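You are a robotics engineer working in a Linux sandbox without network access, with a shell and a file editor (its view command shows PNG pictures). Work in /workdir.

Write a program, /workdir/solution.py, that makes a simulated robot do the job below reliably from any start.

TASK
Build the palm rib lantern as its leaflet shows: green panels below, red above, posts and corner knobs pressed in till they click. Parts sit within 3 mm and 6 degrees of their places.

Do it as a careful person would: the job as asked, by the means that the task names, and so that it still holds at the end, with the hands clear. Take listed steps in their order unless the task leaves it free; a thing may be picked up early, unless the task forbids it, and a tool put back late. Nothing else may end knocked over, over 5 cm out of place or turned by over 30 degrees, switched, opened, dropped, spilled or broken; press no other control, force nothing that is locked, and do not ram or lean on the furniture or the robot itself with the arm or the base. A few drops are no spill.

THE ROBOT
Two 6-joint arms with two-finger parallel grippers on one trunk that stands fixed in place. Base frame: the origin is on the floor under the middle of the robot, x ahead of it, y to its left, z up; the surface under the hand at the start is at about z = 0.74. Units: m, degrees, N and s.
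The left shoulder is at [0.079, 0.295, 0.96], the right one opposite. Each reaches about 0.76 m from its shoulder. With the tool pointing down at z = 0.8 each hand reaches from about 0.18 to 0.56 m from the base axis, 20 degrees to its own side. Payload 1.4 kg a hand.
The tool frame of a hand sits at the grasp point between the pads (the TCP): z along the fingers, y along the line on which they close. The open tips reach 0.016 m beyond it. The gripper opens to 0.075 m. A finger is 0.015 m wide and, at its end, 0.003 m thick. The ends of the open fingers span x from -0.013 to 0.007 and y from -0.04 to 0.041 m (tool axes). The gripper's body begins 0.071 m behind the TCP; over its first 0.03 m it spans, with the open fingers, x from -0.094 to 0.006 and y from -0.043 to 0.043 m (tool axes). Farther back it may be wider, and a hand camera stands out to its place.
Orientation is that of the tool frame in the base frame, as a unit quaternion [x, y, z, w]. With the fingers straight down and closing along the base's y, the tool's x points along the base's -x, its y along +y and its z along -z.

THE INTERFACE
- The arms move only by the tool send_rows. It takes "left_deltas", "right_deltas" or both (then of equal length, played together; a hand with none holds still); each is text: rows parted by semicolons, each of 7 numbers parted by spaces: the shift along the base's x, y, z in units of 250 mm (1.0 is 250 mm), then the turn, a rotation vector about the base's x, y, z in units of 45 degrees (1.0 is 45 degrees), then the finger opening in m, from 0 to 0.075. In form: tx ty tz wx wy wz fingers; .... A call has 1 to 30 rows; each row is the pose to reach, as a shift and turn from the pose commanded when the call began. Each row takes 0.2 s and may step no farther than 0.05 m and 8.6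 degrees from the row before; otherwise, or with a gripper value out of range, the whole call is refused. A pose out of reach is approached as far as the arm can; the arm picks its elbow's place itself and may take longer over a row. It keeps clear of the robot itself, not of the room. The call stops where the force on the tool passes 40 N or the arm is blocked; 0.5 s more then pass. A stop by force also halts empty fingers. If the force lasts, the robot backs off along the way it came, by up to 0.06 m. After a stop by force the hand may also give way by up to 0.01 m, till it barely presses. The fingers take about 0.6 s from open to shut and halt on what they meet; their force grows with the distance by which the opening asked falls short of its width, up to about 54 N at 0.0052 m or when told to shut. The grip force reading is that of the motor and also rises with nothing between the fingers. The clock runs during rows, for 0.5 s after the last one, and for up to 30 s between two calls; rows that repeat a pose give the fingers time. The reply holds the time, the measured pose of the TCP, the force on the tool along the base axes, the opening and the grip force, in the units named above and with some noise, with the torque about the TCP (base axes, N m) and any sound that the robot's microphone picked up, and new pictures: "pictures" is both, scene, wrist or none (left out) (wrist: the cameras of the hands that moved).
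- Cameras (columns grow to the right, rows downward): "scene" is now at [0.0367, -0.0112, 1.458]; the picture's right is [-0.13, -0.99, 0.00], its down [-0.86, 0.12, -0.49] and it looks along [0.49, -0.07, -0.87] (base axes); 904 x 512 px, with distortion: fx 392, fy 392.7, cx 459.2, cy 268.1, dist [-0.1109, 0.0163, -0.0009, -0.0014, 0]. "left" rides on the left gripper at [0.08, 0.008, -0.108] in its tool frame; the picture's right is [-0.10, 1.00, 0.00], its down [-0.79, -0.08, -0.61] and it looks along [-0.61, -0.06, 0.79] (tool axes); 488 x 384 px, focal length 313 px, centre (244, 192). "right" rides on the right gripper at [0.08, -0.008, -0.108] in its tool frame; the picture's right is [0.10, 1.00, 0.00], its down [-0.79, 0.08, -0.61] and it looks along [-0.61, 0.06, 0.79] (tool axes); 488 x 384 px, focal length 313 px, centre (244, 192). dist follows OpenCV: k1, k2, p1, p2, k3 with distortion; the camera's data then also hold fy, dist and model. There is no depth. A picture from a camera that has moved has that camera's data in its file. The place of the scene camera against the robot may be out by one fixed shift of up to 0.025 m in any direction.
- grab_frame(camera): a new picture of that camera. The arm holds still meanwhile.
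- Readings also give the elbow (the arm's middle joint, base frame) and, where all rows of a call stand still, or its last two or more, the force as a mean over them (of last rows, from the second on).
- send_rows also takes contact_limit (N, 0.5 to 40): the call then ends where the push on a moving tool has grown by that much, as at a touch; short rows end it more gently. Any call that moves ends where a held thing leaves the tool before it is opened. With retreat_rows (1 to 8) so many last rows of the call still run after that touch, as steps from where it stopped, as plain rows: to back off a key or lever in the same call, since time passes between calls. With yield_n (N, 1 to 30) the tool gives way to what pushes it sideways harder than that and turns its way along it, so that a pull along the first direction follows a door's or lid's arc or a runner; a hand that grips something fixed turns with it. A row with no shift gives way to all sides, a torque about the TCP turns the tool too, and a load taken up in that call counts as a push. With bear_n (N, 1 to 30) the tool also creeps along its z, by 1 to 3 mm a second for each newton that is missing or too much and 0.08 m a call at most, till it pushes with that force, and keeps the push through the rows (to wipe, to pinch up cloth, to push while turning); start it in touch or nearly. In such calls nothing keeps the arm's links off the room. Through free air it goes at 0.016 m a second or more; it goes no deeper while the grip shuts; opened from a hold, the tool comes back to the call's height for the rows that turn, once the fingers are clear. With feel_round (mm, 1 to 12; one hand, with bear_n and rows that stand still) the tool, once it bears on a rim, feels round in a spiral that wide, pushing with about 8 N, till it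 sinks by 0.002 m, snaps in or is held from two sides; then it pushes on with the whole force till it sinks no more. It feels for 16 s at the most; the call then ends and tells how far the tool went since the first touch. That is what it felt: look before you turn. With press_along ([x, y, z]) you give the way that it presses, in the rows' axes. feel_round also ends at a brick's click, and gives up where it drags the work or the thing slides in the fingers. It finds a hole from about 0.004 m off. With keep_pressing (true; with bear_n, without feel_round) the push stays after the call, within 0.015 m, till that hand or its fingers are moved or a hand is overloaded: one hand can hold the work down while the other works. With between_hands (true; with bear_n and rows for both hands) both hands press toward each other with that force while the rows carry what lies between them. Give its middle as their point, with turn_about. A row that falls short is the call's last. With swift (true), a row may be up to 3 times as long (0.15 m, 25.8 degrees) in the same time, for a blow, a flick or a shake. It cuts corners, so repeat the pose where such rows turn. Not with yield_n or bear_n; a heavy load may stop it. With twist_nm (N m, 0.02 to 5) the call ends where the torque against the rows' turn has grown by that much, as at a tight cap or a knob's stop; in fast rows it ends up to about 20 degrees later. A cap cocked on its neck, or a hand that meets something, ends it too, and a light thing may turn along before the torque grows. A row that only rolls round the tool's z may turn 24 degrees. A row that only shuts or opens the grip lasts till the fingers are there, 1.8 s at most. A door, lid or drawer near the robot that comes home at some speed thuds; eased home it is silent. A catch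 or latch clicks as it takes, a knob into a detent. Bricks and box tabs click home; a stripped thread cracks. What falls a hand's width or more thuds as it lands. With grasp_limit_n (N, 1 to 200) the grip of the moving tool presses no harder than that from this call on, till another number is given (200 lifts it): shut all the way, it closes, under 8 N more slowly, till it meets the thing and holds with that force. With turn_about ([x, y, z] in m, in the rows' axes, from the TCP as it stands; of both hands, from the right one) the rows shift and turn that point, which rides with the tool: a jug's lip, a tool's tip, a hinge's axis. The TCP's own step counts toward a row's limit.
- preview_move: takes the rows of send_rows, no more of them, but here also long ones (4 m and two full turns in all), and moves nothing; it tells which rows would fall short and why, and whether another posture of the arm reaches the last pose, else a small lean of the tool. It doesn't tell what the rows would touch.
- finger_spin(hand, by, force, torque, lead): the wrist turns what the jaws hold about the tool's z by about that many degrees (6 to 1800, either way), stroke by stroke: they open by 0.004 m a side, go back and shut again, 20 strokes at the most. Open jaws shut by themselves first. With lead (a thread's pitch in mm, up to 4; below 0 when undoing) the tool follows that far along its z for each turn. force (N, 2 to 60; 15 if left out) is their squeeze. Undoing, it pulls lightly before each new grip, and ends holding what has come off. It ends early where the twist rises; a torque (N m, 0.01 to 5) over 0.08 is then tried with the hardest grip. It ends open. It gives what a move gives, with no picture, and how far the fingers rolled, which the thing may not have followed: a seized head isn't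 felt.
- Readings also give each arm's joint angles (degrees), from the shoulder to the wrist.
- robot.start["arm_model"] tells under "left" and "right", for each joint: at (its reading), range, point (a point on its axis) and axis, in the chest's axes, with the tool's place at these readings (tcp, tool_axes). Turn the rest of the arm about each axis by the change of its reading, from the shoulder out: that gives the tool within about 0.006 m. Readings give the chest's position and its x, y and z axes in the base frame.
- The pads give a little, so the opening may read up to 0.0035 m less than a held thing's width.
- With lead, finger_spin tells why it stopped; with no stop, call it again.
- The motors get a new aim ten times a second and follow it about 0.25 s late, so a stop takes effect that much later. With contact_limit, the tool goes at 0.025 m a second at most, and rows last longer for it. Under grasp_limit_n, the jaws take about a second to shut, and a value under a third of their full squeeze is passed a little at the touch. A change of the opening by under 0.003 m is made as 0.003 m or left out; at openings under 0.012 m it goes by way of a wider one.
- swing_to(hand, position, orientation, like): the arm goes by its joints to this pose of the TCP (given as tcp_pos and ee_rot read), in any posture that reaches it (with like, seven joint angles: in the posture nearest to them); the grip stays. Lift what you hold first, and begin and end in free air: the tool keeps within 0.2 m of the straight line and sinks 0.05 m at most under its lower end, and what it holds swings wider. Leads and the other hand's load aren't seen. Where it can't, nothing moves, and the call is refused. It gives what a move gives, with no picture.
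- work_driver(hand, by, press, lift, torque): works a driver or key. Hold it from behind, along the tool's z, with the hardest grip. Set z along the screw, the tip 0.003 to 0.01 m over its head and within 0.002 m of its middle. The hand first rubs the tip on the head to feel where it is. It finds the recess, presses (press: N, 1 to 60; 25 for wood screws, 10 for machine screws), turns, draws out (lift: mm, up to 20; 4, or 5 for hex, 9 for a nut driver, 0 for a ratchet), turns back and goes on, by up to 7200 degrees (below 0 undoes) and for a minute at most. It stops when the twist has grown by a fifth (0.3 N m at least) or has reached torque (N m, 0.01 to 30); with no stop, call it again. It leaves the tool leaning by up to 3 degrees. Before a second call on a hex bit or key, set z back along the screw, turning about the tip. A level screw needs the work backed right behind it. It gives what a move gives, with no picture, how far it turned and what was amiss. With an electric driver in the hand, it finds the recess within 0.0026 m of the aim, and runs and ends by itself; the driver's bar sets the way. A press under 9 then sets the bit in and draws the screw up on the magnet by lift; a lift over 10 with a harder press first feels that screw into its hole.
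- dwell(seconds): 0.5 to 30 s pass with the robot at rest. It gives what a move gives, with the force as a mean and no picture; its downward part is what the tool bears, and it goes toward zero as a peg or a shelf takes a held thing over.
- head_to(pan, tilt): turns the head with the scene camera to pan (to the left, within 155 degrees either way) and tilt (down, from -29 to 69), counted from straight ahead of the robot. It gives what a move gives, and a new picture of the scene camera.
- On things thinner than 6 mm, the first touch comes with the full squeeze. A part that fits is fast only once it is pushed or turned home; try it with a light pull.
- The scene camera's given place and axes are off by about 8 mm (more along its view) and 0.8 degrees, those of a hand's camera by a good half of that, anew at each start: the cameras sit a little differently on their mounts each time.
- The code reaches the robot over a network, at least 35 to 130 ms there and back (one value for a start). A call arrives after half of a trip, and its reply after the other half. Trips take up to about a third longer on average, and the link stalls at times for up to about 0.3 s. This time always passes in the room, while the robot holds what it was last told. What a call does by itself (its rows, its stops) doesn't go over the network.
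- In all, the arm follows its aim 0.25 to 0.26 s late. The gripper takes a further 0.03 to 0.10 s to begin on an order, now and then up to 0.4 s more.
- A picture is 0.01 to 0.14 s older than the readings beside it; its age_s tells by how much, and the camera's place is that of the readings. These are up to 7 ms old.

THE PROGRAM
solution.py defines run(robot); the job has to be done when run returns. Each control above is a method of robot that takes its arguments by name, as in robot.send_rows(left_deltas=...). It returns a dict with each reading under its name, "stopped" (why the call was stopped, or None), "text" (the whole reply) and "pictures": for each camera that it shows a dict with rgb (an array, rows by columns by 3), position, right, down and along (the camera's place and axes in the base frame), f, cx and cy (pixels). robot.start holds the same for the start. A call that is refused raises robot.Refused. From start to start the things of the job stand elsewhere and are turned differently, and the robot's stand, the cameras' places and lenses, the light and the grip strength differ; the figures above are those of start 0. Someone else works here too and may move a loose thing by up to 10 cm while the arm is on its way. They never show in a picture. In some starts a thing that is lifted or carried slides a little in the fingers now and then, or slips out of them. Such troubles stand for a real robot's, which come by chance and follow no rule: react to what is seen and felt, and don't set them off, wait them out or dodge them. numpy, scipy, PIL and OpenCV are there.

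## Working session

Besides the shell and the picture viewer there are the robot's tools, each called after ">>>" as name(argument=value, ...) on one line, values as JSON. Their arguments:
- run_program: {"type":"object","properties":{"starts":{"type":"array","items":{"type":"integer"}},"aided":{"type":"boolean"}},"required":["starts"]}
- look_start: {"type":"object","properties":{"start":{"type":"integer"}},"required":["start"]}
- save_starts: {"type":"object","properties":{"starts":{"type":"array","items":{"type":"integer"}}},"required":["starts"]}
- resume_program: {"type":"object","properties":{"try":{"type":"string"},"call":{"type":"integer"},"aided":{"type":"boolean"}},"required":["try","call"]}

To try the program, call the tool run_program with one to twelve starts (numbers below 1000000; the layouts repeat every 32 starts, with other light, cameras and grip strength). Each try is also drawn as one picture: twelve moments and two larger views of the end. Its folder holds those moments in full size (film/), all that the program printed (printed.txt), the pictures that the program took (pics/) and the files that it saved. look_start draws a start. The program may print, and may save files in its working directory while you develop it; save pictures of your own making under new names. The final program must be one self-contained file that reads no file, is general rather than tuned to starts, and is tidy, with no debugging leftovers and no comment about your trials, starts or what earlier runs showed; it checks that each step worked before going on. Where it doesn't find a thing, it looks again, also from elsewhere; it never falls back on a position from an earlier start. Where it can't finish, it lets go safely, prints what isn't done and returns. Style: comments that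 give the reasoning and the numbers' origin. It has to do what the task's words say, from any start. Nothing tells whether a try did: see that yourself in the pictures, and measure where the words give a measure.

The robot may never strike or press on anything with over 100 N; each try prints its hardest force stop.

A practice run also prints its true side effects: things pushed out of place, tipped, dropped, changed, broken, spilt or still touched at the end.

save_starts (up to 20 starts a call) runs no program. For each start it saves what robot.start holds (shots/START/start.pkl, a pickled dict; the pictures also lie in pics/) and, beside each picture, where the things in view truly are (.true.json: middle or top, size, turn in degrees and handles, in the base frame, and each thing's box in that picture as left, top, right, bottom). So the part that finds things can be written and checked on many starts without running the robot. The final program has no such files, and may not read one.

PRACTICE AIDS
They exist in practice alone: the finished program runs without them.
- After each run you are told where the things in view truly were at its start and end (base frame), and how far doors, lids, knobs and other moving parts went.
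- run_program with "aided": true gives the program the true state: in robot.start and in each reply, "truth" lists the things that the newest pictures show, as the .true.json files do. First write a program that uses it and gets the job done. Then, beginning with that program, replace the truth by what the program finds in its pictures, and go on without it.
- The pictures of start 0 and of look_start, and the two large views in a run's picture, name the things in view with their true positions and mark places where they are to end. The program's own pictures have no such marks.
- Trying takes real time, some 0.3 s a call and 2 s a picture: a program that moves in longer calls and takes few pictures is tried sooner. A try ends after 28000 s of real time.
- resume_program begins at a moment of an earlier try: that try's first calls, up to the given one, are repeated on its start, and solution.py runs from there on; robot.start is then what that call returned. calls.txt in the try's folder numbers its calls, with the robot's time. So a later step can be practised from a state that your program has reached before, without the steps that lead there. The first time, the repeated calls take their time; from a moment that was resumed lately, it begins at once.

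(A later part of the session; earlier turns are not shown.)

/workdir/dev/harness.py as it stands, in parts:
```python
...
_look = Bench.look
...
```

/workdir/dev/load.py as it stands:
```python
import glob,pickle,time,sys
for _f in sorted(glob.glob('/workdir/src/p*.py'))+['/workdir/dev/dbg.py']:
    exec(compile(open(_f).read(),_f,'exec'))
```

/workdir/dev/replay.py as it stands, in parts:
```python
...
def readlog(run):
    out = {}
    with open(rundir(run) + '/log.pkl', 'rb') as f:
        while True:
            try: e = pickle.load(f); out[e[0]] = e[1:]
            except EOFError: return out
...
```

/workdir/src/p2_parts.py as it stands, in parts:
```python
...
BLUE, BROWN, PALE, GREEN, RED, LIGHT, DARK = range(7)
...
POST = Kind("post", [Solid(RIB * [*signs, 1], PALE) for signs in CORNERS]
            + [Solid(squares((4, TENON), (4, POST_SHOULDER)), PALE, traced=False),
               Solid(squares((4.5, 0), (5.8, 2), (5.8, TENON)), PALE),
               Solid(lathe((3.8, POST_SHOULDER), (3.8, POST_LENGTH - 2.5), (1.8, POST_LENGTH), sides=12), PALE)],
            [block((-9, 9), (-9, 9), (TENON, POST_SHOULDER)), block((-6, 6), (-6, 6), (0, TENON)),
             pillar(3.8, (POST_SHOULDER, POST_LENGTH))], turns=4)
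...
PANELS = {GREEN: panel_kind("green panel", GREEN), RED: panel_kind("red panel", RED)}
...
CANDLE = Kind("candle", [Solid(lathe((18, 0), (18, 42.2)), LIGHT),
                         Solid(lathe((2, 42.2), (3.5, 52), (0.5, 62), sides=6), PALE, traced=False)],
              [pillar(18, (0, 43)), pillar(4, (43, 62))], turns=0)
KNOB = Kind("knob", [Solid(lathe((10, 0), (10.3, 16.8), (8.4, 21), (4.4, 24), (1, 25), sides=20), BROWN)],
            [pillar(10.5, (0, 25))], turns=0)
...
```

```bash
cd /workdir; cat dev/replay.py dev/harness.py dev/x4.py dev/ed.py; cat dev/tr.py; ls runs/038_start7 | head -50 | tr '\n' ' '
```

```text
# offline: exec this; readlog(run), relook(run, n) -> bench, camera, wanted, picture as at look #n
exec(open('/workdir/dev/load.py').read())
exec(open('/workdir/dev/harness.py').read().split('_look = Bench.look')[0]); exec('def where' + open('/workdir/dev/harness.py').read().split('def where')[1])
def rundir(run): return glob.glob('/workdir/runs/%03d_*' % run)[0] if isinstance(run, int) else '/workdir/runs/' + run
def readlog(run):
    out = {}
    with open(rundir(run) + '/log.pkl', 'rb') as f:
        while True:
            try: e = pickle.load(f); out[e[0]] = e[1:]
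            except EOFError: return out
class Fake:
    start = None; Refused = Exception
def reply_at(run, n, log=None):
    log = log or readlog(run); o = log[n][2]
    k = sum(1 for m in log if m < n and log[m][2].get('pictures'))
    fs = sorted([f for f in glob.glob(rundir(run) + '/pics/*.png') if not os.path.basename(f).startswith('000_')], key=lambda f: int(os.path.basename(f).split('_')[0]))
    fs = fs[-sum(1 for m in log if log[m][2].get('pictures')):]
    for c, d in (o.get('pictures') or {}).items():
        assert c in fs[k]; d['rgb'] = cv2.imread(fs[k])[..., ::-1].copy()
    return o
def relook(run, n):
    """bench, cameras, wanted as before the look whose first picture is call n"""
    b = patch(load(rundir(run) + '/ck_%04d_look.pkl' % (n - 1), Fake)); log = readlog(run); k = [n]
    def call(name, **kw):
        o = reply_at(run, k[0], log); k[0] += 1
        for a in b.arms:
            if a.side + '_tcp_pos' in o: a.take_readings(o)
        return o
    b.call = call
    if not any(t.kind is DECK_FRONT for t in b.things): Thing(b, DECK_FRONT, np.eye(4), np.zeros(6))
    return (b,) + b.asked


# ---- dev harness: call log, checkpoints, overlays
import pickle, os, time, sys
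_G = globals()
def _names():
    d = {k: v for k, v in _G.items() if isinstance(v, (type, Kind))}
    d.update({f'PANELS{k}': v for k, v in PANELS.items()}); d.update({f'FINGERS{k}': v for k, v in FINGERS.items()})
    return d
class _P(pickle.Pickler):
    def persistent_id(s, o):
        if isinstance(o, (type, Kind)): return s.ids.get(id(o))
        if isinstance(o, Spy): return 'robot'
        if isinstance(o, Picture): return 'none'
class _U(pickle.Unpickler):
    def persistent_load(s, k): return s.robot if k == 'robot' else None if k == 'none' else _names()[k]
class Spy:
    def __init__(s, robot, n=0): s.r = robot; s.start = robot.start; s.Refused = robot.Refused; s.n = n; s.truth = {}; s.t0 = time.time(); s.t = 0; s.wait = 0
    def __getattr__(s, name):
        def f(**kw):
            w0 = time.time(); o = getattr(s.r, name)(**kw); s.wait += time.time() - w0; s.n += 1; s.t = o.get('t', s.t); s.last = o
            with open('log.pkl', 'ab') as fh: pickle.dump((s.n, name, kw, {k: ({c: {a: b for a, b in d.items() if a != 'rgb'} for c, d in v.items()} if k == 'pictures' and v else v) for k, v in o.items()}), fh)
            if 'truth' in o and o.get('pictures'): s.truth = o['truth']
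            extra = {k: v for k, v in o.items() if not k.startswith(('left_', 'right_', 'chest', 'head', 'left j', 'right j')) and k not in ('t', 'text', 'pictures', 'truth', 'stops so far') and not k.startswith('stopped in') and v}
            if extra: print('   #%d %s %s' % (s.n, name, extra))
            return o
        return f
def save(bench, tag):
    with open(f'ck_{bench.robot.n:04d}_{tag}.pkl', 'wb') as f:
        p = _P(f); p.ids = {id(v): k for k, v in _names().items()}; p.dump(bench)
def load(path, robot):
    with open(path, 'rb') as f:
        u = _U(f); u.robot = Spy(robot, int(os.path.basename(path).split('_')[1])); return u.load()
_look = Bench.look
_obs = World.observe; _sh = {}
def _spy_obs(self, thing, *a, **k):
    r = _obs(self, thing, *a, **k); _sh.setdefault(thing, []).append(r if r is None else round(float(r), 2)); return r
World.observe = _spy_obs
VERBOSE = True
def _spy_look(self, cameras, *wanted):
    camera = cameras[0]
    before = {t: inverse(camera.pose) @ t.pose for t in self.things}
    self.asked = (cameras, wanted); save(self, 'look'); _sh.clear(); n0 = self.robot.n
    r = _look(self, cameras, *wanted); n = self.robot.n
    if OVERLAYS:
        for k, (pic, c) in enumerate(self.shots): cv2.imwrite(f'ov_{n0 + 1 + k:04d}.jpg', overlay(self, pic, c, s=2 if c.arm else 1), [1, 85])
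    if VERBOSE: print('  look #%d' % (n0 + 1), *[c.arm.side if c.arm else 'scene' for c in cameras], *['| %s %s %s' % (t.kind.name, _sh.get(t), np.array2string(mmdeg(twist_of(inverse(before[t]) @ inverse(camera.pose) @ t.pose)), precision=1) if s else s) for t, s in dict(zip(wanted, r)).items() if t in before and t.kind.name != 'finger'])
    return r
OVERLAYS = False
Bench.look = _spy_look
_fit = Bench.fit_shots
def _spy_fit(self, thing, **k):
    r = _fit(self, thing, **k)
    if k.get('enough') == 0.85 and 'doubt' not in k: print('  cal #%d %s %s %s' % (self.robot.n, self.shots[0][1].arm.side, thing.kind.name, r))
    return r
Bench.fit_shots = _spy_fit
def where(t): return '%s %s yaw %.1f tilt %.1f' % (t.kind.name, (t.pose[:3, 3] * 1e3).round(1), yaw_of(t.pose), tilt_of(t.pose))
def forces(arm): o = arm.bench.robot.last; return 'F %s op %.1f gf %s' % (o.get(arm.side + '_mean force', o[arm.side + '_wrist_force']), arm.opening * 1e3, o[arm.side + '_finger_force'])
def patch(b):
    """brings a checkpoint of an older build up to date"""
    if not hasattr(b, 'seats'):
        b.seats = leaflet_seats(b.base); b.steps = list(dict.fromkeys(s.kind for s in b.seats))
        for r in b.of_kind(PANEL_RACK): b.seats += [Seat(k, r, s, SLOT_DEPTH) for s in PANEL_SLOTS for k in PANELS.values()]
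        for r in b.of_kind(POST_RACK): b.seats += [Seat(POST, r, s, SLOT_DEPTH) for s in POST_SLOTS]
    for k, v in dict(dropped=set(), unclicked={}, fetched=[], searched=0, faults=[], empty_places=[]).items():
        if not hasattr(b, k) or type(getattr(b, k)) != type(v) and k != 'searched': setattr(b, k, v)
    for a in b.arms: a.stops = getattr(a, 'stops', [])
    if not any(t.kind is DECK_FRONT for t in b.things): Thing(b, DECK_FRONT, np.eye(4), np.zeros(6))
    return b

# ---- whole job with checkpoints before each move
CK = None
VERBOSE = True
sys.stdout = open('dev.txt', 'w', buffering=1)
def tell(p): return '%s %s cost %.1f pitch %d drop %d' % (p.part.kind.name, p.arm.side, p.cost, round(np.degrees(np.arccos(-p.grip[2, 2]))), round(p.drop * 1e3)) + ' from %d,%d' % tuple(p.part.pose[:2, 3] * 1e3) + ' to %d,%d' % tuple(p.seat.pose[:2, 3] * 1e3)
def off_seat(p): return twist_of(inverse(p.seat.pose) @ p.part.pose)
_over = Job.overlook
def _spy_over(self):
    save(self, 'step'); _over(self)
    if self.lost: print('  lost:', [t.kind.name for t in self.lost])
Job.overlook = _spy_over
_carry = Worker.carry_out
def _spy_carry(self, plan):
    print('== #%d t=%.0f real=%.0f wait=%.0f cpu=%.0f' % (self.robot.n, self.robot.t, time.time() - self.robot.t0, self.robot.wait, time.process_time()), tell(plan)); sys.stdout.flush()
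    _carry(self, plan)
    print('   done, off seat', mmdeg(off_seat(plan)))
Worker.carry_out = _spy_carry
_lower = Worker.lower
def _spy_lower(self, plan, height, push=0.0, aside=None):
    r = _lower(self, plan, height, push, aside)
    if VERBOSE: print('     lower #%d to %.1f push %.1f %s ->' % (self.robot.n, height * 1e3, push, 'circle 0' if aside is None else 'PECK %s' % (aside * 1e3)), mmdeg(off_seat(plan)), forces(plan.arm))
    return r
Worker.lower = _spy_lower
def run(robot):
    if CK: job = patch(load(glob.glob(CK)[0], robot)); job.robot = job.robot if isinstance(job.robot, Spy) else None
    else:
        job = Job(Spy(robot)); job.prepare(); print(*[where(t) for t in job.loose()], 'lost', len(job.lost), sep='; ')
    try:
        if not any(t.parent is job.base for t in job.parts): job.place_base()
        job.build(); print("ALL DONE")
    except Trouble as e: print("GAVE UP", e)
    finally: save(job, 'end')
    job.finish()
import glob
def sub(f,a,b):
    f=f if '/' in f else __import__('glob').glob('/workdir/src/%s_*.py'%f)[0]
    s=open(f).read(); assert s.count(a)==1,(f,a,s.count(a)); open(f,'w').write(s.replace(a,b))
def cut(f,a,z,b):
    """replaces from the start of a up to (not including) z"""
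    f=f if '/' in f else __import__('glob').glob('/workdir/src/%s_*.py'%f)[0]
    s=open(f).read(); assert s.count(a)==1,(f,a,s.count(a)); i=s.index(a); j=s.index(z,i+1) if z else len(s); open(f,'w').write(s[:i]+b+s[j:])
# tr.py run word from to : the true places of things so named, whenever they change
exec(open('/workdir/dev/replay.py').read())
log=readlog(sys.argv[1]); seen={}
for n in sorted(log):
    if int(sys.argv[3])<=n<=int(sys.argv[4]):
        for t in log[n][2].get('truth',[]) if log[n][2].get('pictures') else []:
            if sys.argv[2] in t['name']:
                key=tuple(np.round(np.array(t['centre'])/.003).astype(int))
                if key not in seen:
                    seen[key]=1
                    if len(sys.argv)<6 or n>int(sys.argv[5]): print(n,t['name'],(np.array(t['centre'])*1e3).round(),{k:v for k,v in t.items() if k not in('name','centre','box','boxes','handles')})
calls.txt ck_0035_step.pkl ck_0037_step.pkl ck_0039_look.pkl ck_0041_look.pkl ck_0043_look.pkl ck_0051_look.pkl ck_0052_step.pkl ck_0054_step.pkl ck_0056_look.pkl ck_0058_look.pkl ck_0060_look.pkl ck_0066_look.pkl ck_0069_look.pkl ck_0081_look.pkl ck_0083_step.pkl ck_0086_step.pkl ck_0088_look.pkl ck_0090_look.pkl ck_0092_look.pkl ck_0104_step.pkl ck_0107_look.pkl ck_0109_look.pkl ck_0111_look.pkl ck_0113_look.pkl ck_0119_look.pkl ck_0127_look.pkl ck_0132_step.pkl ck_0135_look.pkl ck_0137_look.pkl ck_0140_step.pkl ck_0144_look.pkl ck_0149_step.pkl ck_0153_look.pkl ck_0155_look.pkl ck_0157_look.pkl ck_0159_look.pkl ck_0161_look.pkl ck_0163_look.pkl ck_0165_look.pkl ck_0167_look.pkl ck_0169_look.pkl ck_0171_look.pkl ck_0173_look.pkl ck_0176_look.pkl ck_0180_look.pkl ck_0182_look.pkl ck_0184_look.pkl ck_0187_step.pkl ck_0191_look.pkl 
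```

```bash
cd /workdir; cat dev/dbg.py dev/ov.py; for s in 7; do grep -nE 'DROP|truth|Trouble|STEP|PLAN|plan' runs/038_start$s/dev.txt | cut -c1-220 | head -70; done
```

```text
# ---- dev only
np.set_printoptions(precision=2, suppress=True, linewidth=200)
def overlay(world, picture, camera, things=None, s=2, flip=None, match=True):
    im = cv2.resize(picture.rgb.astype(np.uint8)[..., ::-1], None, fx=s, fy=s, interpolation=cv2.INTER_CUBIC)
    for th in things or world.things:
        o = Outline(th, world.things, picture, camera.pose)
        if not len(o.points): continue
        seen = inverse(camera.pose) @ th.pose
        off, found = o.match(picture, seen, 2)
        uv = picture.project(carry(seen, o.points))
        for p, b, f, d in zip(uv, o.bold, found, off):
            good = f and abs(d) < 1.2
            col = ((0, 255, 0) if good else (0, 0, 255)) if b else ((255, 255, 0) if good else (255, 0, 255))
            cv2.circle(im, tuple((((p + .5) * s - .5) * 16).astype(int)), 10 if s < 3 else 22, col, -1, cv2.LINE_AA, 4)
    if flip is None: flip = camera.arm is not None
    return im[::-1, ::-1].copy() if flip else im
def sheet(ims, cols, name):
    h = max(a.shape[0] for a in ims); w = max(a.shape[1] for a in ims)
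    ims = [cv2.copyMakeBorder(a, 0, h - a.shape[0], 0, w - a.shape[1], 0) for a in ims]
    while len(ims) % cols: ims.append(ims[0] * 0)
    cv2.imwrite(name, np.vstack([np.hstack(ims[i:i + cols]) for i in range(0, len(ims), cols)]))
def mmdeg(t): return np.r_[t[:3] * 1e3, np.degrees(t[3:])]
def picdata(path):
    import json
    d = json.load(open(path[:-4] + '.json')); d['rgb'] = cv2.imread(path)[..., ::-1].copy(); return d
def topview(b, name=None, arms=(), s=700):
    im = np.full((int(.9 * s), int(1.4 * s), 3), 255, np.uint8)
    uv = lambda P: np.c_[(.65 - P[:, 1]) * s, (.9 - P[:, 0]) * s].astype(np.int32)
    for k in range(10): cv2.line(im, (0, int(k * .1 * s)), (2000, int(k * .1 * s)), (225, 225, 225))
    for k in range(15): cv2.line(im, (int((k * .1 + .05) * s), 0), (int((k * .1 + .05) * s), 2000), (225, 225, 225))
    for t in b.things:
        for r in t.kind.blocks:
            cv2.polylines(im, [cv2.convexHull(uv(carry(t.pose, r[:3] + np.array(box(*[(-h, h) for h in r[3:6]])))))], True, (0, 0, 200) if t.kind.name == 'wall' else (0, 120, 0) if t.kind.name[0] == 'g' else (0, 0, 0))
    cv2.line(im, (0, int((.9 - .152) * s)), (2000, int((.9 - .152) * s)), (200, 0, 0))
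    for arm, j in arms:
        for p in uv(carry(arm.pose_at(j), hand_balls(arm.sign, .04)[:, :3])): cv2.circle(im, tuple(p), 1, (200, 0, 200))
    if name: cv2.imwrite(name, im)
    return im
# ov.py run n... : overlays after redoing the looks that begin at these calls
exec(open('/workdir/dev/replay.py').read())
_obs=World.observe; _sh={}
def _o(self,t,*a,**k):
    r=_obs(self,t,*a,**k); _sh.setdefault(t,[]).append(r if r is None else round(float(r),2)); return r
World.observe=_o
ims=[]; run=sys.argv[1]
for n in sys.argv[2:]:
    if '_' in n: run=n; continue
    b,cams,w=relook(run,int(n)); _sh.clear()
    try: r=b.look(cams,*w)
    except Exception as e: r=repr(e)
    print(n,r,[(t.kind.name,_sh.get(t)) for t in w])
    ims+=[overlay(b,p,c) for p,c in b.shots]
sheet(ims,2,'/tmp/m.png')
33:STEP OK cup
38:DROP candle [ 290.3 -165.9  785.9] yaw 0.0 tilt 1.0
39:   truth [('candle cup', [0.354, -0.02, 0.767], [0.045, 0.045, 0.022]), ('battery candle', [0.247, -0.186, 0.758], [0.036, 0.036, 0.062])]
40:Trouble: the fingers stand 0 mm apart, so do not hold the candle.
50:Trouble: the candle is not where it was.
54:Trouble: the candle is not where it was.
56:Trouble: the candle is not where it was.
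73:Trouble: the candle is nowhere to be seen.
91:Trouble: the candle is nowhere to be seen.
92:STEP FAILED candle no headway with the candle
139:DROP post [ 439.3 -171.4  971.4] yaw 42.3 tilt 18.4
141:   truth [('grooved post', [0.416, -0.075, 0.829], [0.018, 0.018, 0.16]), ('grooved post', [0.41, 0.041, 0.829], [0.018, 0.018, 0.16])]
142:Trouble: the fingers stand 0 mm apart, so do not hold the post.
162:STEP OK post
167:DROP green panel [470.8 135.2 924.2] yaw 104.1 tilt 20.3
168:   truth [('green woven panel', [0.335, 0.269, 0.776], [0.106, 0.006, 0.06]), ('green woven panel', [0.385, 0.141, 0.776], [0.106, 0.006, 0.06]), ('green woven panel', [0.483, 0.27, 0.776], [0.106, 0.006, 0.06]), ('g
169:Trouble: the fingers stand 0 mm apart, so do not hold the green panel.
173:Trouble: no green panel can be reached.
174:Trouble: no green panel can be reached.
176:Trouble: no green panel can be reached.
178:Trouble: no green panel can be reached.
180:Trouble: no green panel can be reached.
181:STEP FAILED green panel no headway with the green panel
194:STEP OK top frame
217:DROP knob [483.9  54.3 879.9] yaw -16.8 tilt 1.1
219:   truth [('corner knob', [0.449, -0.132, 0.75], [0.021, 0.021, 0.025]), ('corner knob', [0.416, -0.075, 0.908], [0.021, 0.021, 0.025])]
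220:Trouble: the fingers stand 0 mm apart, so do not hold the knob.
230:Trouble: the knob is not where it was.
269:Trouble: row 1 steps farther than a row can; nothing moved.
311:Trouble: the knob does not go into its seat.
353:Trouble: the knob does not go into its seat.
395:Trouble: the knob does not go into its seat.
396:STEP FAILED knob no headway with the knob
```

```bash
cd /workdir; export OMP_NUM_THREADS=1 OPENBLAS_NUM_THREADS=1; python3 dev/tr.py 038_start7 candle 0 200 | cut -c1-250; python3 dev/tr.py 038_start7 knob 400 700 | cut -c1-250; sed -n 38,58p runs/038_start7/dev.txt | cut -c1-250; sed -n 220,240p runs/038_start7/dev.txt | cut -c1-250
```

```text
3 candle cup [262. 158. 751.] {'size': [0.045, 0.045, 0.022], 'yaw': 30.0, 'tilt': 0, 'foot_top_z': [0.74, 0.762]}
3 battery candle [ 307. -155.  771.] {'size': [0.036, 0.036, 0.062], 'yaw': -33.0, 'tilt': 0, 'foot_top_z': [0.74, 0.802]}
67 candle cup [355. -20. 793.] {'size': [0.045, 0.045, 0.022], 'yaw': 31.0, 'tilt': 0, 'foot_top_z': [0.782, 0.804]}
70 candle cup [355. -20. 779.] {'size': [0.045, 0.045, 0.022], 'yaw': 31.0, 'tilt': 0, 'foot_top_z': [0.768, 0.79]}
82 candle cup [354. -20. 767.] {'size': [0.045, 0.045, 0.022], 'yaw': 32.0, 'tilt': 0, 'foot_top_z': [0.756, 0.778]}
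101 battery candle [ 247. -186.  758.] {'size': [0.036, 0.036, 0.062], 'yaw': -63.0, 'tilt': 90, 'foot_top_z': [0.733, 0.783]}
120 battery candle [ 475. -143.  771.] {'size': [0.036, 0.036, 0.062], 'yaw': -93.0, 'tilt': 173, 'foot_top_z': [0.737, 0.805]}
128 battery candle [ 504. -118.  758.] {'size': [0.036, 0.036, 0.062], 'yaw': -47.0, 'tilt': 90, 'foot_top_z': [0.733, 0.783]}
400 corner knob [528.  98. 752.] {'size': [0.021, 0.021, 0.025], 'yaw': -138.0, 'tilt': 0, 'foot_top_z': [0.74, 0.765]}
415 corner knob [550. -59. 752.] {'size': [0.021, 0.021, 0.025], 'yaw': 124.0, 'tilt': 0, 'foot_top_z': [0.74, 0.765]}
533 corner knob [418. -76. 936.] {'size': [0.021, 0.021, 0.025], 'yaw': 124.0, 'tilt': 1, 'foot_top_z': [0.924, 0.949]}
536 corner knob [416. -75. 927.] {'size': [0.021, 0.021, 0.025], 'yaw': 125.0, 'tilt': 2, 'foot_top_z': [0.914, 0.94]}
544 corner knob [416. -76. 910.] {'size': [0.021, 0.021, 0.025], 'yaw': 125.0, 'tilt': 3, 'foot_top_z': [0.897, 0.923]}
584 corner knob [ 449. -132.  750.] {'size': [0.021, 0.021, 0.025], 'yaw': -73.0, 'tilt': 90, 'foot_top_z': [0.738, 0.762]}
606 corner knob [ 556. -160.  773.] {'size': [0.021, 0.021, 0.025], 'yaw': 110.0, 'tilt': 180, 'foot_top_z': [0.761, 0.786]}
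612 corner knob [ 556. -160.  753.] {'size': [0.021, 0.021, 0.025], 'yaw': 110.0, 'tilt': 180, 'foot_top_z': [0.74, 0.765]}
636 corner knob [409.  34. 939.] {'size': [0.021, 0.021, 0.025], 'yaw': 145.0, 'tilt': 180, 'foot_top_z': [0.926, 0.951]}
640 corner knob [408.  37. 925.] {'size': [0.021, 0.021, 0.025], 'yaw': 145.0, 'tilt': 179, 'foot_top_z': [0.912, 0.937]}
656 corner knob [408.  36. 935.] {'size': [0.021, 0.021, 0.025], 'yaw': 145.0, 'tilt': 179, 'foot_top_z': [0.922, 0.948]}
659 corner knob [409.  39. 925.] {'size': [0.021, 0.021, 0.025], 'yaw': 145.0, 'tilt': 179, 'foot_top_z': [0.912, 0.937]}
673 corner knob [409.  36. 934.] {'size': [0.021, 0.021, 0.025], 'yaw': 146.0, 'tilt': 178, 'foot_top_z': [0.921, 0.947]}
676 corner knob [410.  39. 922.] {'size': [0.021, 0.021, 0.025], 'yaw': 146.0, 'tilt': 179, 'foot_top_z': [0.909, 0.934]}
DROP candle [ 290.3 -165.9  785.9] yaw 0.0 tilt 1.0
   truth [('candle cup', [0.354, -0.02, 0.767], [0.045, 0.045, 0.022]), ('battery candle', [0.247, -0.186, 0.758], [0.036, 0.036, 0.062])]
Trouble: the fingers stand 0 mm apart, so do not hold the candle.
  lost: ['candle']
  look #108 right
== #108 t=320 real=335 wait=231 cpu=51 candle right cost 10.8 pitch 58 drop 0 from 219,-198 to 460,-159
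  look #110 right | candle [0.89] [-0.   0.3  0.2 -0.1 -0.   0.1]
  look #112 right | candle [0.76, 0.76] [ 0.4  0.6  0.3  0.1 -0.1  0. ]
  look #114 right | candle [0.73, 0.72] [ 0.6  0.3 -0.   0.2 -0.2  0. ]
  look #120 right | candle [0.27, 0.55, 0.56, 0.56, 0.22, 0.22, 0.22, 0.15, 0.38, 0.53, 0.57, 0.56, 0.22, 0.23, 0.2, 0.11] False
     lower #124 to 0.0 push 1.5 circle 0 -> [15.36 -1.69 16.37 -0.23 -3.93 -0.26] F [1.7, 0.5, 5.4] op 35.8 gf 21.3
  look #128 right | candle [0.17, 0.28, 0.17, 0.31] False
Trouble: the candle is not where it was.
== #134 t=380 real=385 wait=275 cpu=56 candle right cost 0.0 pitch 10 drop 0 from 495,-123 to 347,-32
  look #136 right | candle [0.42, 0.39] [ 1.9 -0.3 -0.1 -0.1 -0.3  0.1]
  look #138 right | candle [0.22, 0.4, 0.17, 0.46] False
Trouble: the candle is not where it was.
  look #145 left | candle [0.2, 0.21, 0.22, 0.24] False
Trouble: the candle is not where it was.
  lost: ['candle']
  look #154 left
Trouble: the fingers stand 0 mm apart, so do not hold the knob.
  lost: ['knob']
  look #591 right
== #591 t=1701 real=1620 wait=1385 cpu=157 knob left cost 11.8 pitch 52 drop 0 from 442,-145 to 540,-179
  look #595 left | knob [0.68, 0.65] [ 0.5  0.7 -1.4  0.5 -0.1  0.2]
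  look #597 left | knob [0.66, 0.56] [-0.2  0.5 -0.3  0.   0.   0.2]
  look #599 left | knob [0.48, 0.6] [-0.   0.4  0.2  0.1  0.   0.1]
  look #606 left | knob [0.55, 0.5, 0.25, 0.28, 0.57, 0.18, 0.21, 0.27] [ 0. -0.  0. -0. -0. -0.]
     lower #608 to 0.0 push 1.5 circle 0 -> [-0.04  0.3   2.42  0.01  0.08  0.12] F [-2.5, 1.9, 3.2] op 19.8 gf 55.8
  look #612 left | knob [0.3, 0.46, 0.29, 0.45] False
Trouble: the knob is not where it was.
  lost: ['knob']
  look #621 right
== #621 t=1790 real=1692 wait=1449 cpu=164 knob right cost 0.1 pitch 15 drop 0 from 548,-178 to 405,26
  look #623 right | knob [0.92] [-2.4 -1.6  0.2  0.   0.   0. ]
  look #625 right | knob [0.76, 0.87, 0.76, 0.84] [ 0.7  0.7  0.5  0.2 -0.   0. ]
  look #629 right | knob [0.68, 0.71] [-0.1  0.5  0.4  0.1  0.   0. ]
  look #636 right left | knob [0.7, 0.33, 0.8, 0.42, 0.77, 0.33, 0.7, 0.33, 0.56, 0.0, 0.56, 0.2, 0.13, None, 0.07, None] [-0.5 -1.1  1.5  0.3  0.2  0. ] | base [1.0, 1.0] [ 1.   2.1 -0.2  0.2 -0.  -0.2]
  look #640 right left | knob [0.73, None, 0.79, None, 0.69, 0.22, 0.84, None, 0.79, 0.35, 0.17, 0.74, 0.14, None, 0.05, None, 0.74, 0.34, 0.72, None, 0.84, 0.16, 0.69, 0.17, 0.77, 0.18, 0.74, 0.14, 0.08, None, 0.05, None] [-0.1 -0.4  0.4  0.7 -0.2 -
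     lower #648 to 8.0 push 0.0 circle 0 -> [-0.88  0.06 15.76  0.92 -0.19  0.15] F [-2.2, -1.6, 1.3] op 19.8 gf 55.7
     lower #649 to 8.0 push 0.0 PECK [1.43 0.82] -> [-0.58  2.23 15.95  0.67 -0.14  0.1 ] F [-2.2, -3.0, 0.5] op 19.8 gf 56.3
```

```bash
cd /workdir; export OMP_NUM_THREADS=1 OPENBLAS_NUM_THREADS=1; python3 dev/ov.py 038_start7 110 112 595 597
```

```text
110 [True] [('candle', [0.89])]
112 [True] [('candle', [0.76, 0.76])]
595 [True] [('knob', [0.68, 0.65])]
597 [True] [('knob', [0.66, 0.56])]
```

View /tmp/m.png

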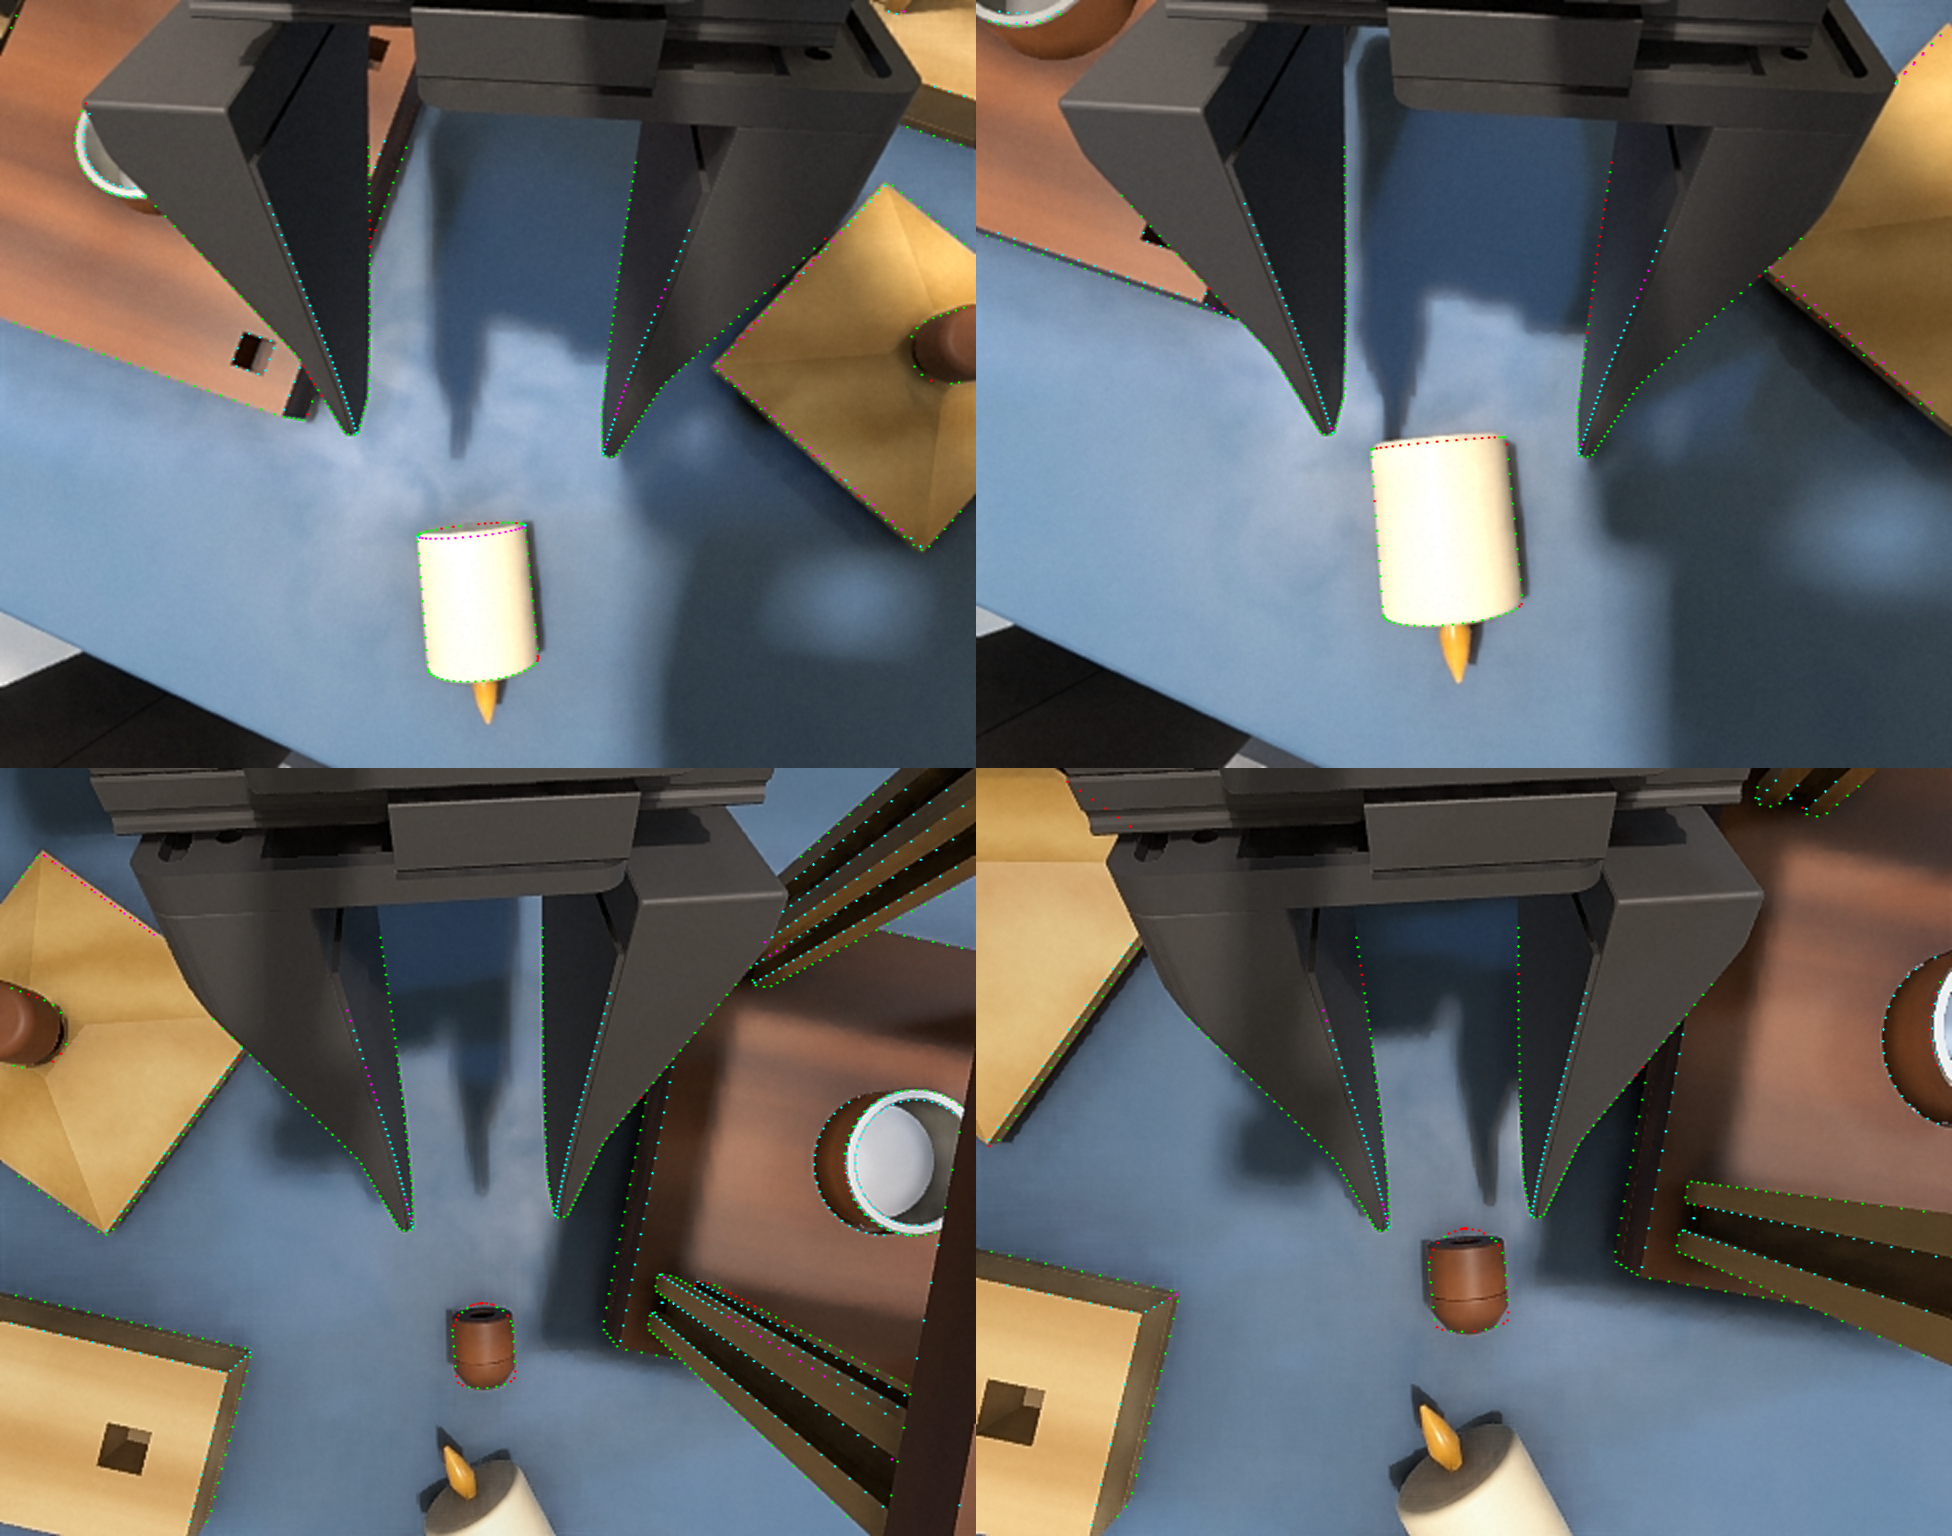

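```bash
cd /workdir; export OMP_NUM_THREADS=1 OPENBLAS_NUM_THREADS=1; cat > dev/lyset.py <<'E'
# collects close pictures of fallen parts with their truth
exec(open('/workdir/dev/replay.py').read())
NAMES={'battery candle':CANDLE,'corner knob':KNOB,'grooved post':POST,'green woven panel':PANELS[GREEN]}
out=[]
for d in sorted(glob.glob('/workdir/runs/038_*')):
    run=os.path.basename(d); log=readlog(run); seen={}
    for f in sorted(glob.glob(d+'/ck_*_look.pkl')):
        n=int(os.path.basename(f).split('_')[1])+1
        if n not in log or not log[n][2].get('pictures') or 'scene' in log[n][2]['pictures']: continue
        for t in log[n][2].get('truth',[]):
            if t['name'] in NAMES and t['centre'][2]<.775 and (t['tilt']>45 or t['name']=='green woven panel' and t['centre'][2]<.773):
                key=(t['name'],)+tuple(np.round(np.array(t['centre'])/.01).astype(int))
                seen.setdefault(key,[]).append((n,t))
    for k,v in seen.items():
        print(run,k,v[0][1]['tilt'],[n for n,_ in v][:14],len(v))
        out+=[(run,n,t) for n,t in v[::max(1,len(v)//5)][:6]]
pickle.dump(out,open('/tmp/lyset.pkl','wb')); print(len(out))
E
python3 dev/lyset.py | cut -c1-200
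```

```text
038_start0 ('battery candle', np.int64(25), np.int64(18), np.int64(76)) 90 [139, 141, 143, 145] 4
038_start0 ('battery candle', np.int64(30), np.int64(19), np.int64(76)) 90 [156, 160, 162, 164] 4
038_start0 ('green woven panel', np.int64(37), np.int64(19), np.int64(77)) 0 [409, 411, 415, 417, 421, 426, 429, 433] 8
038_start0 ('green woven panel', np.int64(37), np.int64(21), np.int64(76)) 62 [435, 438, 446, 448, 450, 452, 454, 458, 466, 468, 470, 473, 476, 484] 57
038_start1 ('battery candle', np.int64(51), np.int64(13), np.int64(76)) 90 [180, 182, 184, 186] 4
038_start1 ('battery candle', np.int64(49), np.int64(10), np.int64(76)) 90 [200, 204, 206, 208] 4
038_start1 ('green woven panel', np.int64(45), np.int64(11), np.int64(77)) 0 [449, 451, 459, 461, 464, 466, 468, 476, 478, 486, 489, 491, 493, 495] 15
038_start1 ('green woven panel', np.int64(44), np.int64(12), np.int64(74)) 90 [505, 513, 515, 517, 524, 528, 541, 549, 551, 553, 559, 562, 569, 578] 36
038_start1 ('corner knob', np.int64(53), np.int64(-7), np.int64(75)) 90 [614, 616, 618] 3
038_start1 ('corner knob', np.int64(53), np.int64(-6), np.int64(75)) 88 [620] 1
038_start1 ('corner knob', np.int64(42), np.int64(-14), np.int64(77)) 89 [627] 1
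038_start1 ('corner knob', np.int64(42), np.int64(-14), np.int64(75)) 88 [633, 638, 640, 642] 4
038_start13 ('battery candle', np.int64(20), np.int64(30), np.int64(76)) 90 [205, 207, 211, 215, 219, 223, 227, 229, 231, 237, 241, 251, 260, 262] 142
038_start13 ('green woven panel', np.int64(36), np.int64(16), np.int64(74)) 90 [457, 459, 463, 467, 471, 475, 479, 481, 483, 489, 494, 506, 512, 515] 83
038_start13 ('corner knob', np.int64(28), np.int64(54), np.int64(77)) 90 [648] 1
038_start13 ('corner knob', np.int64(28), np.int64(54), np.int64(75)) 90 [654, 658, 660, 662, 670, 672, 674, 676] 8
038_start17 ('battery candle', np.int64(-18), np.int64(29), np.int64(2)) 90 [124, 127, 130, 133, 137, 141, 145, 150, 155, 157, 162, 167, 171, 173] 70
038_start17 ('grooved post', np.int64(30), np.int64(-11), np.int64(75)) 90 [397, 401, 403, 405] 4
038_start22 ('battery candle', np.int64(41), np.int64(24), np.int64(2)) 90 [157, 159, 161, 163, 165, 167, 169, 171, 179, 181, 183, 185, 187, 189] 20
038_start3 ('battery candle', np.int64(32), np.int64(14), np.int64(76)) 90 [166, 168, 170, 178, 180, 182, 184] 7
038_start3 ('battery candle', np.int64(44), np.int64(18), np.int64(76)) 90 [197, 201, 203, 205] 4
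038_start3 ('grooved post', np.int64(50), np.int64(12), np.int64(75)) 90 [384, 386, 388, 390] 4
038_start3 ('green woven panel', np.int64(44), np.int64(22), np.int64(74)) 90 [452, 454, 456, 458] 4
038_start7 ('battery candle', np.int64(25), np.int64(-19), np.int64(76)) 90 [108, 110, 112, 114] 4
038_start7 ('battery candle', np.int64(48), np.int64(-14), np.int64(77)) 173 [120] 1
038_start7 ('battery candle', np.int64(50), np.int64(-12), np.int64(76)) 90 [128, 136, 138, 145, 154, 156, 158, 160, 162, 164, 166, 168, 170, 172] 135
038_start7 ('green woven panel', np.int64(55), np.int64(18), np.int64(74)) 90 [464, 466, 471, 475, 480, 485, 487, 489, 497, 502, 515, 522, 524, 526] 65
038_start7 ('corner knob', np.int64(45), np.int64(-13), np.int64(75)) 90 [591, 595, 597, 599] 4
038_start7 ('corner knob', np.int64(56), np.int64(-16), np.int64(77)) 180 [606] 1
038_start7 ('corner knob', np.int64(56), np.int64(-16), np.int64(75)) 180 [612, 621, 623, 625, 629] 5
038_start9 ('battery candle', np.int64(26), np.int64(22), np.int64(76)) 90 [154, 156, 158, 160] 4
038_start9 ('battery candle', np.int64(28), np.int64(39), np.int64(76)) 90 [171, 175, 177, 179] 4
038_start9 ('battery candle', np.int64(37), np.int64(50), np.int64(76)) 90 [190, 194, 196, 200] 4
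038_start9 ('battery candle', np.int64(30), np.int64(36), np.int64(77)) 179 [276] 1
038_start9 ('battery candle', np.int64(28), np.int64(41), np.int64(76)) 90 [282, 290, 296, 299, 301, 303, 305, 307, 309, 311, 313, 315, 317, 319] 216
038_start9 ('green woven panel', np.int64(44), np.int64(13), np.int64(76)) 64 [1149, 1154, 1156, 1159, 1168, 1170, 1172, 1174, 1176, 1180, 1184, 1188, 1192, 1194] 76
038_start9 ('corner knob', np.int64(56), np.int64(5), np.int64(75)) 88 [1294, 1297, 1301, 1303] 4
038_start9 ('corner knob', np.int64(28), np.int64(-26), np.int64(77)) 175 [1676] 1
038_start9 ('corner knob', np.int64(30), np.int64(-24), np.int64(75)) 88 [1682] 1
155
```

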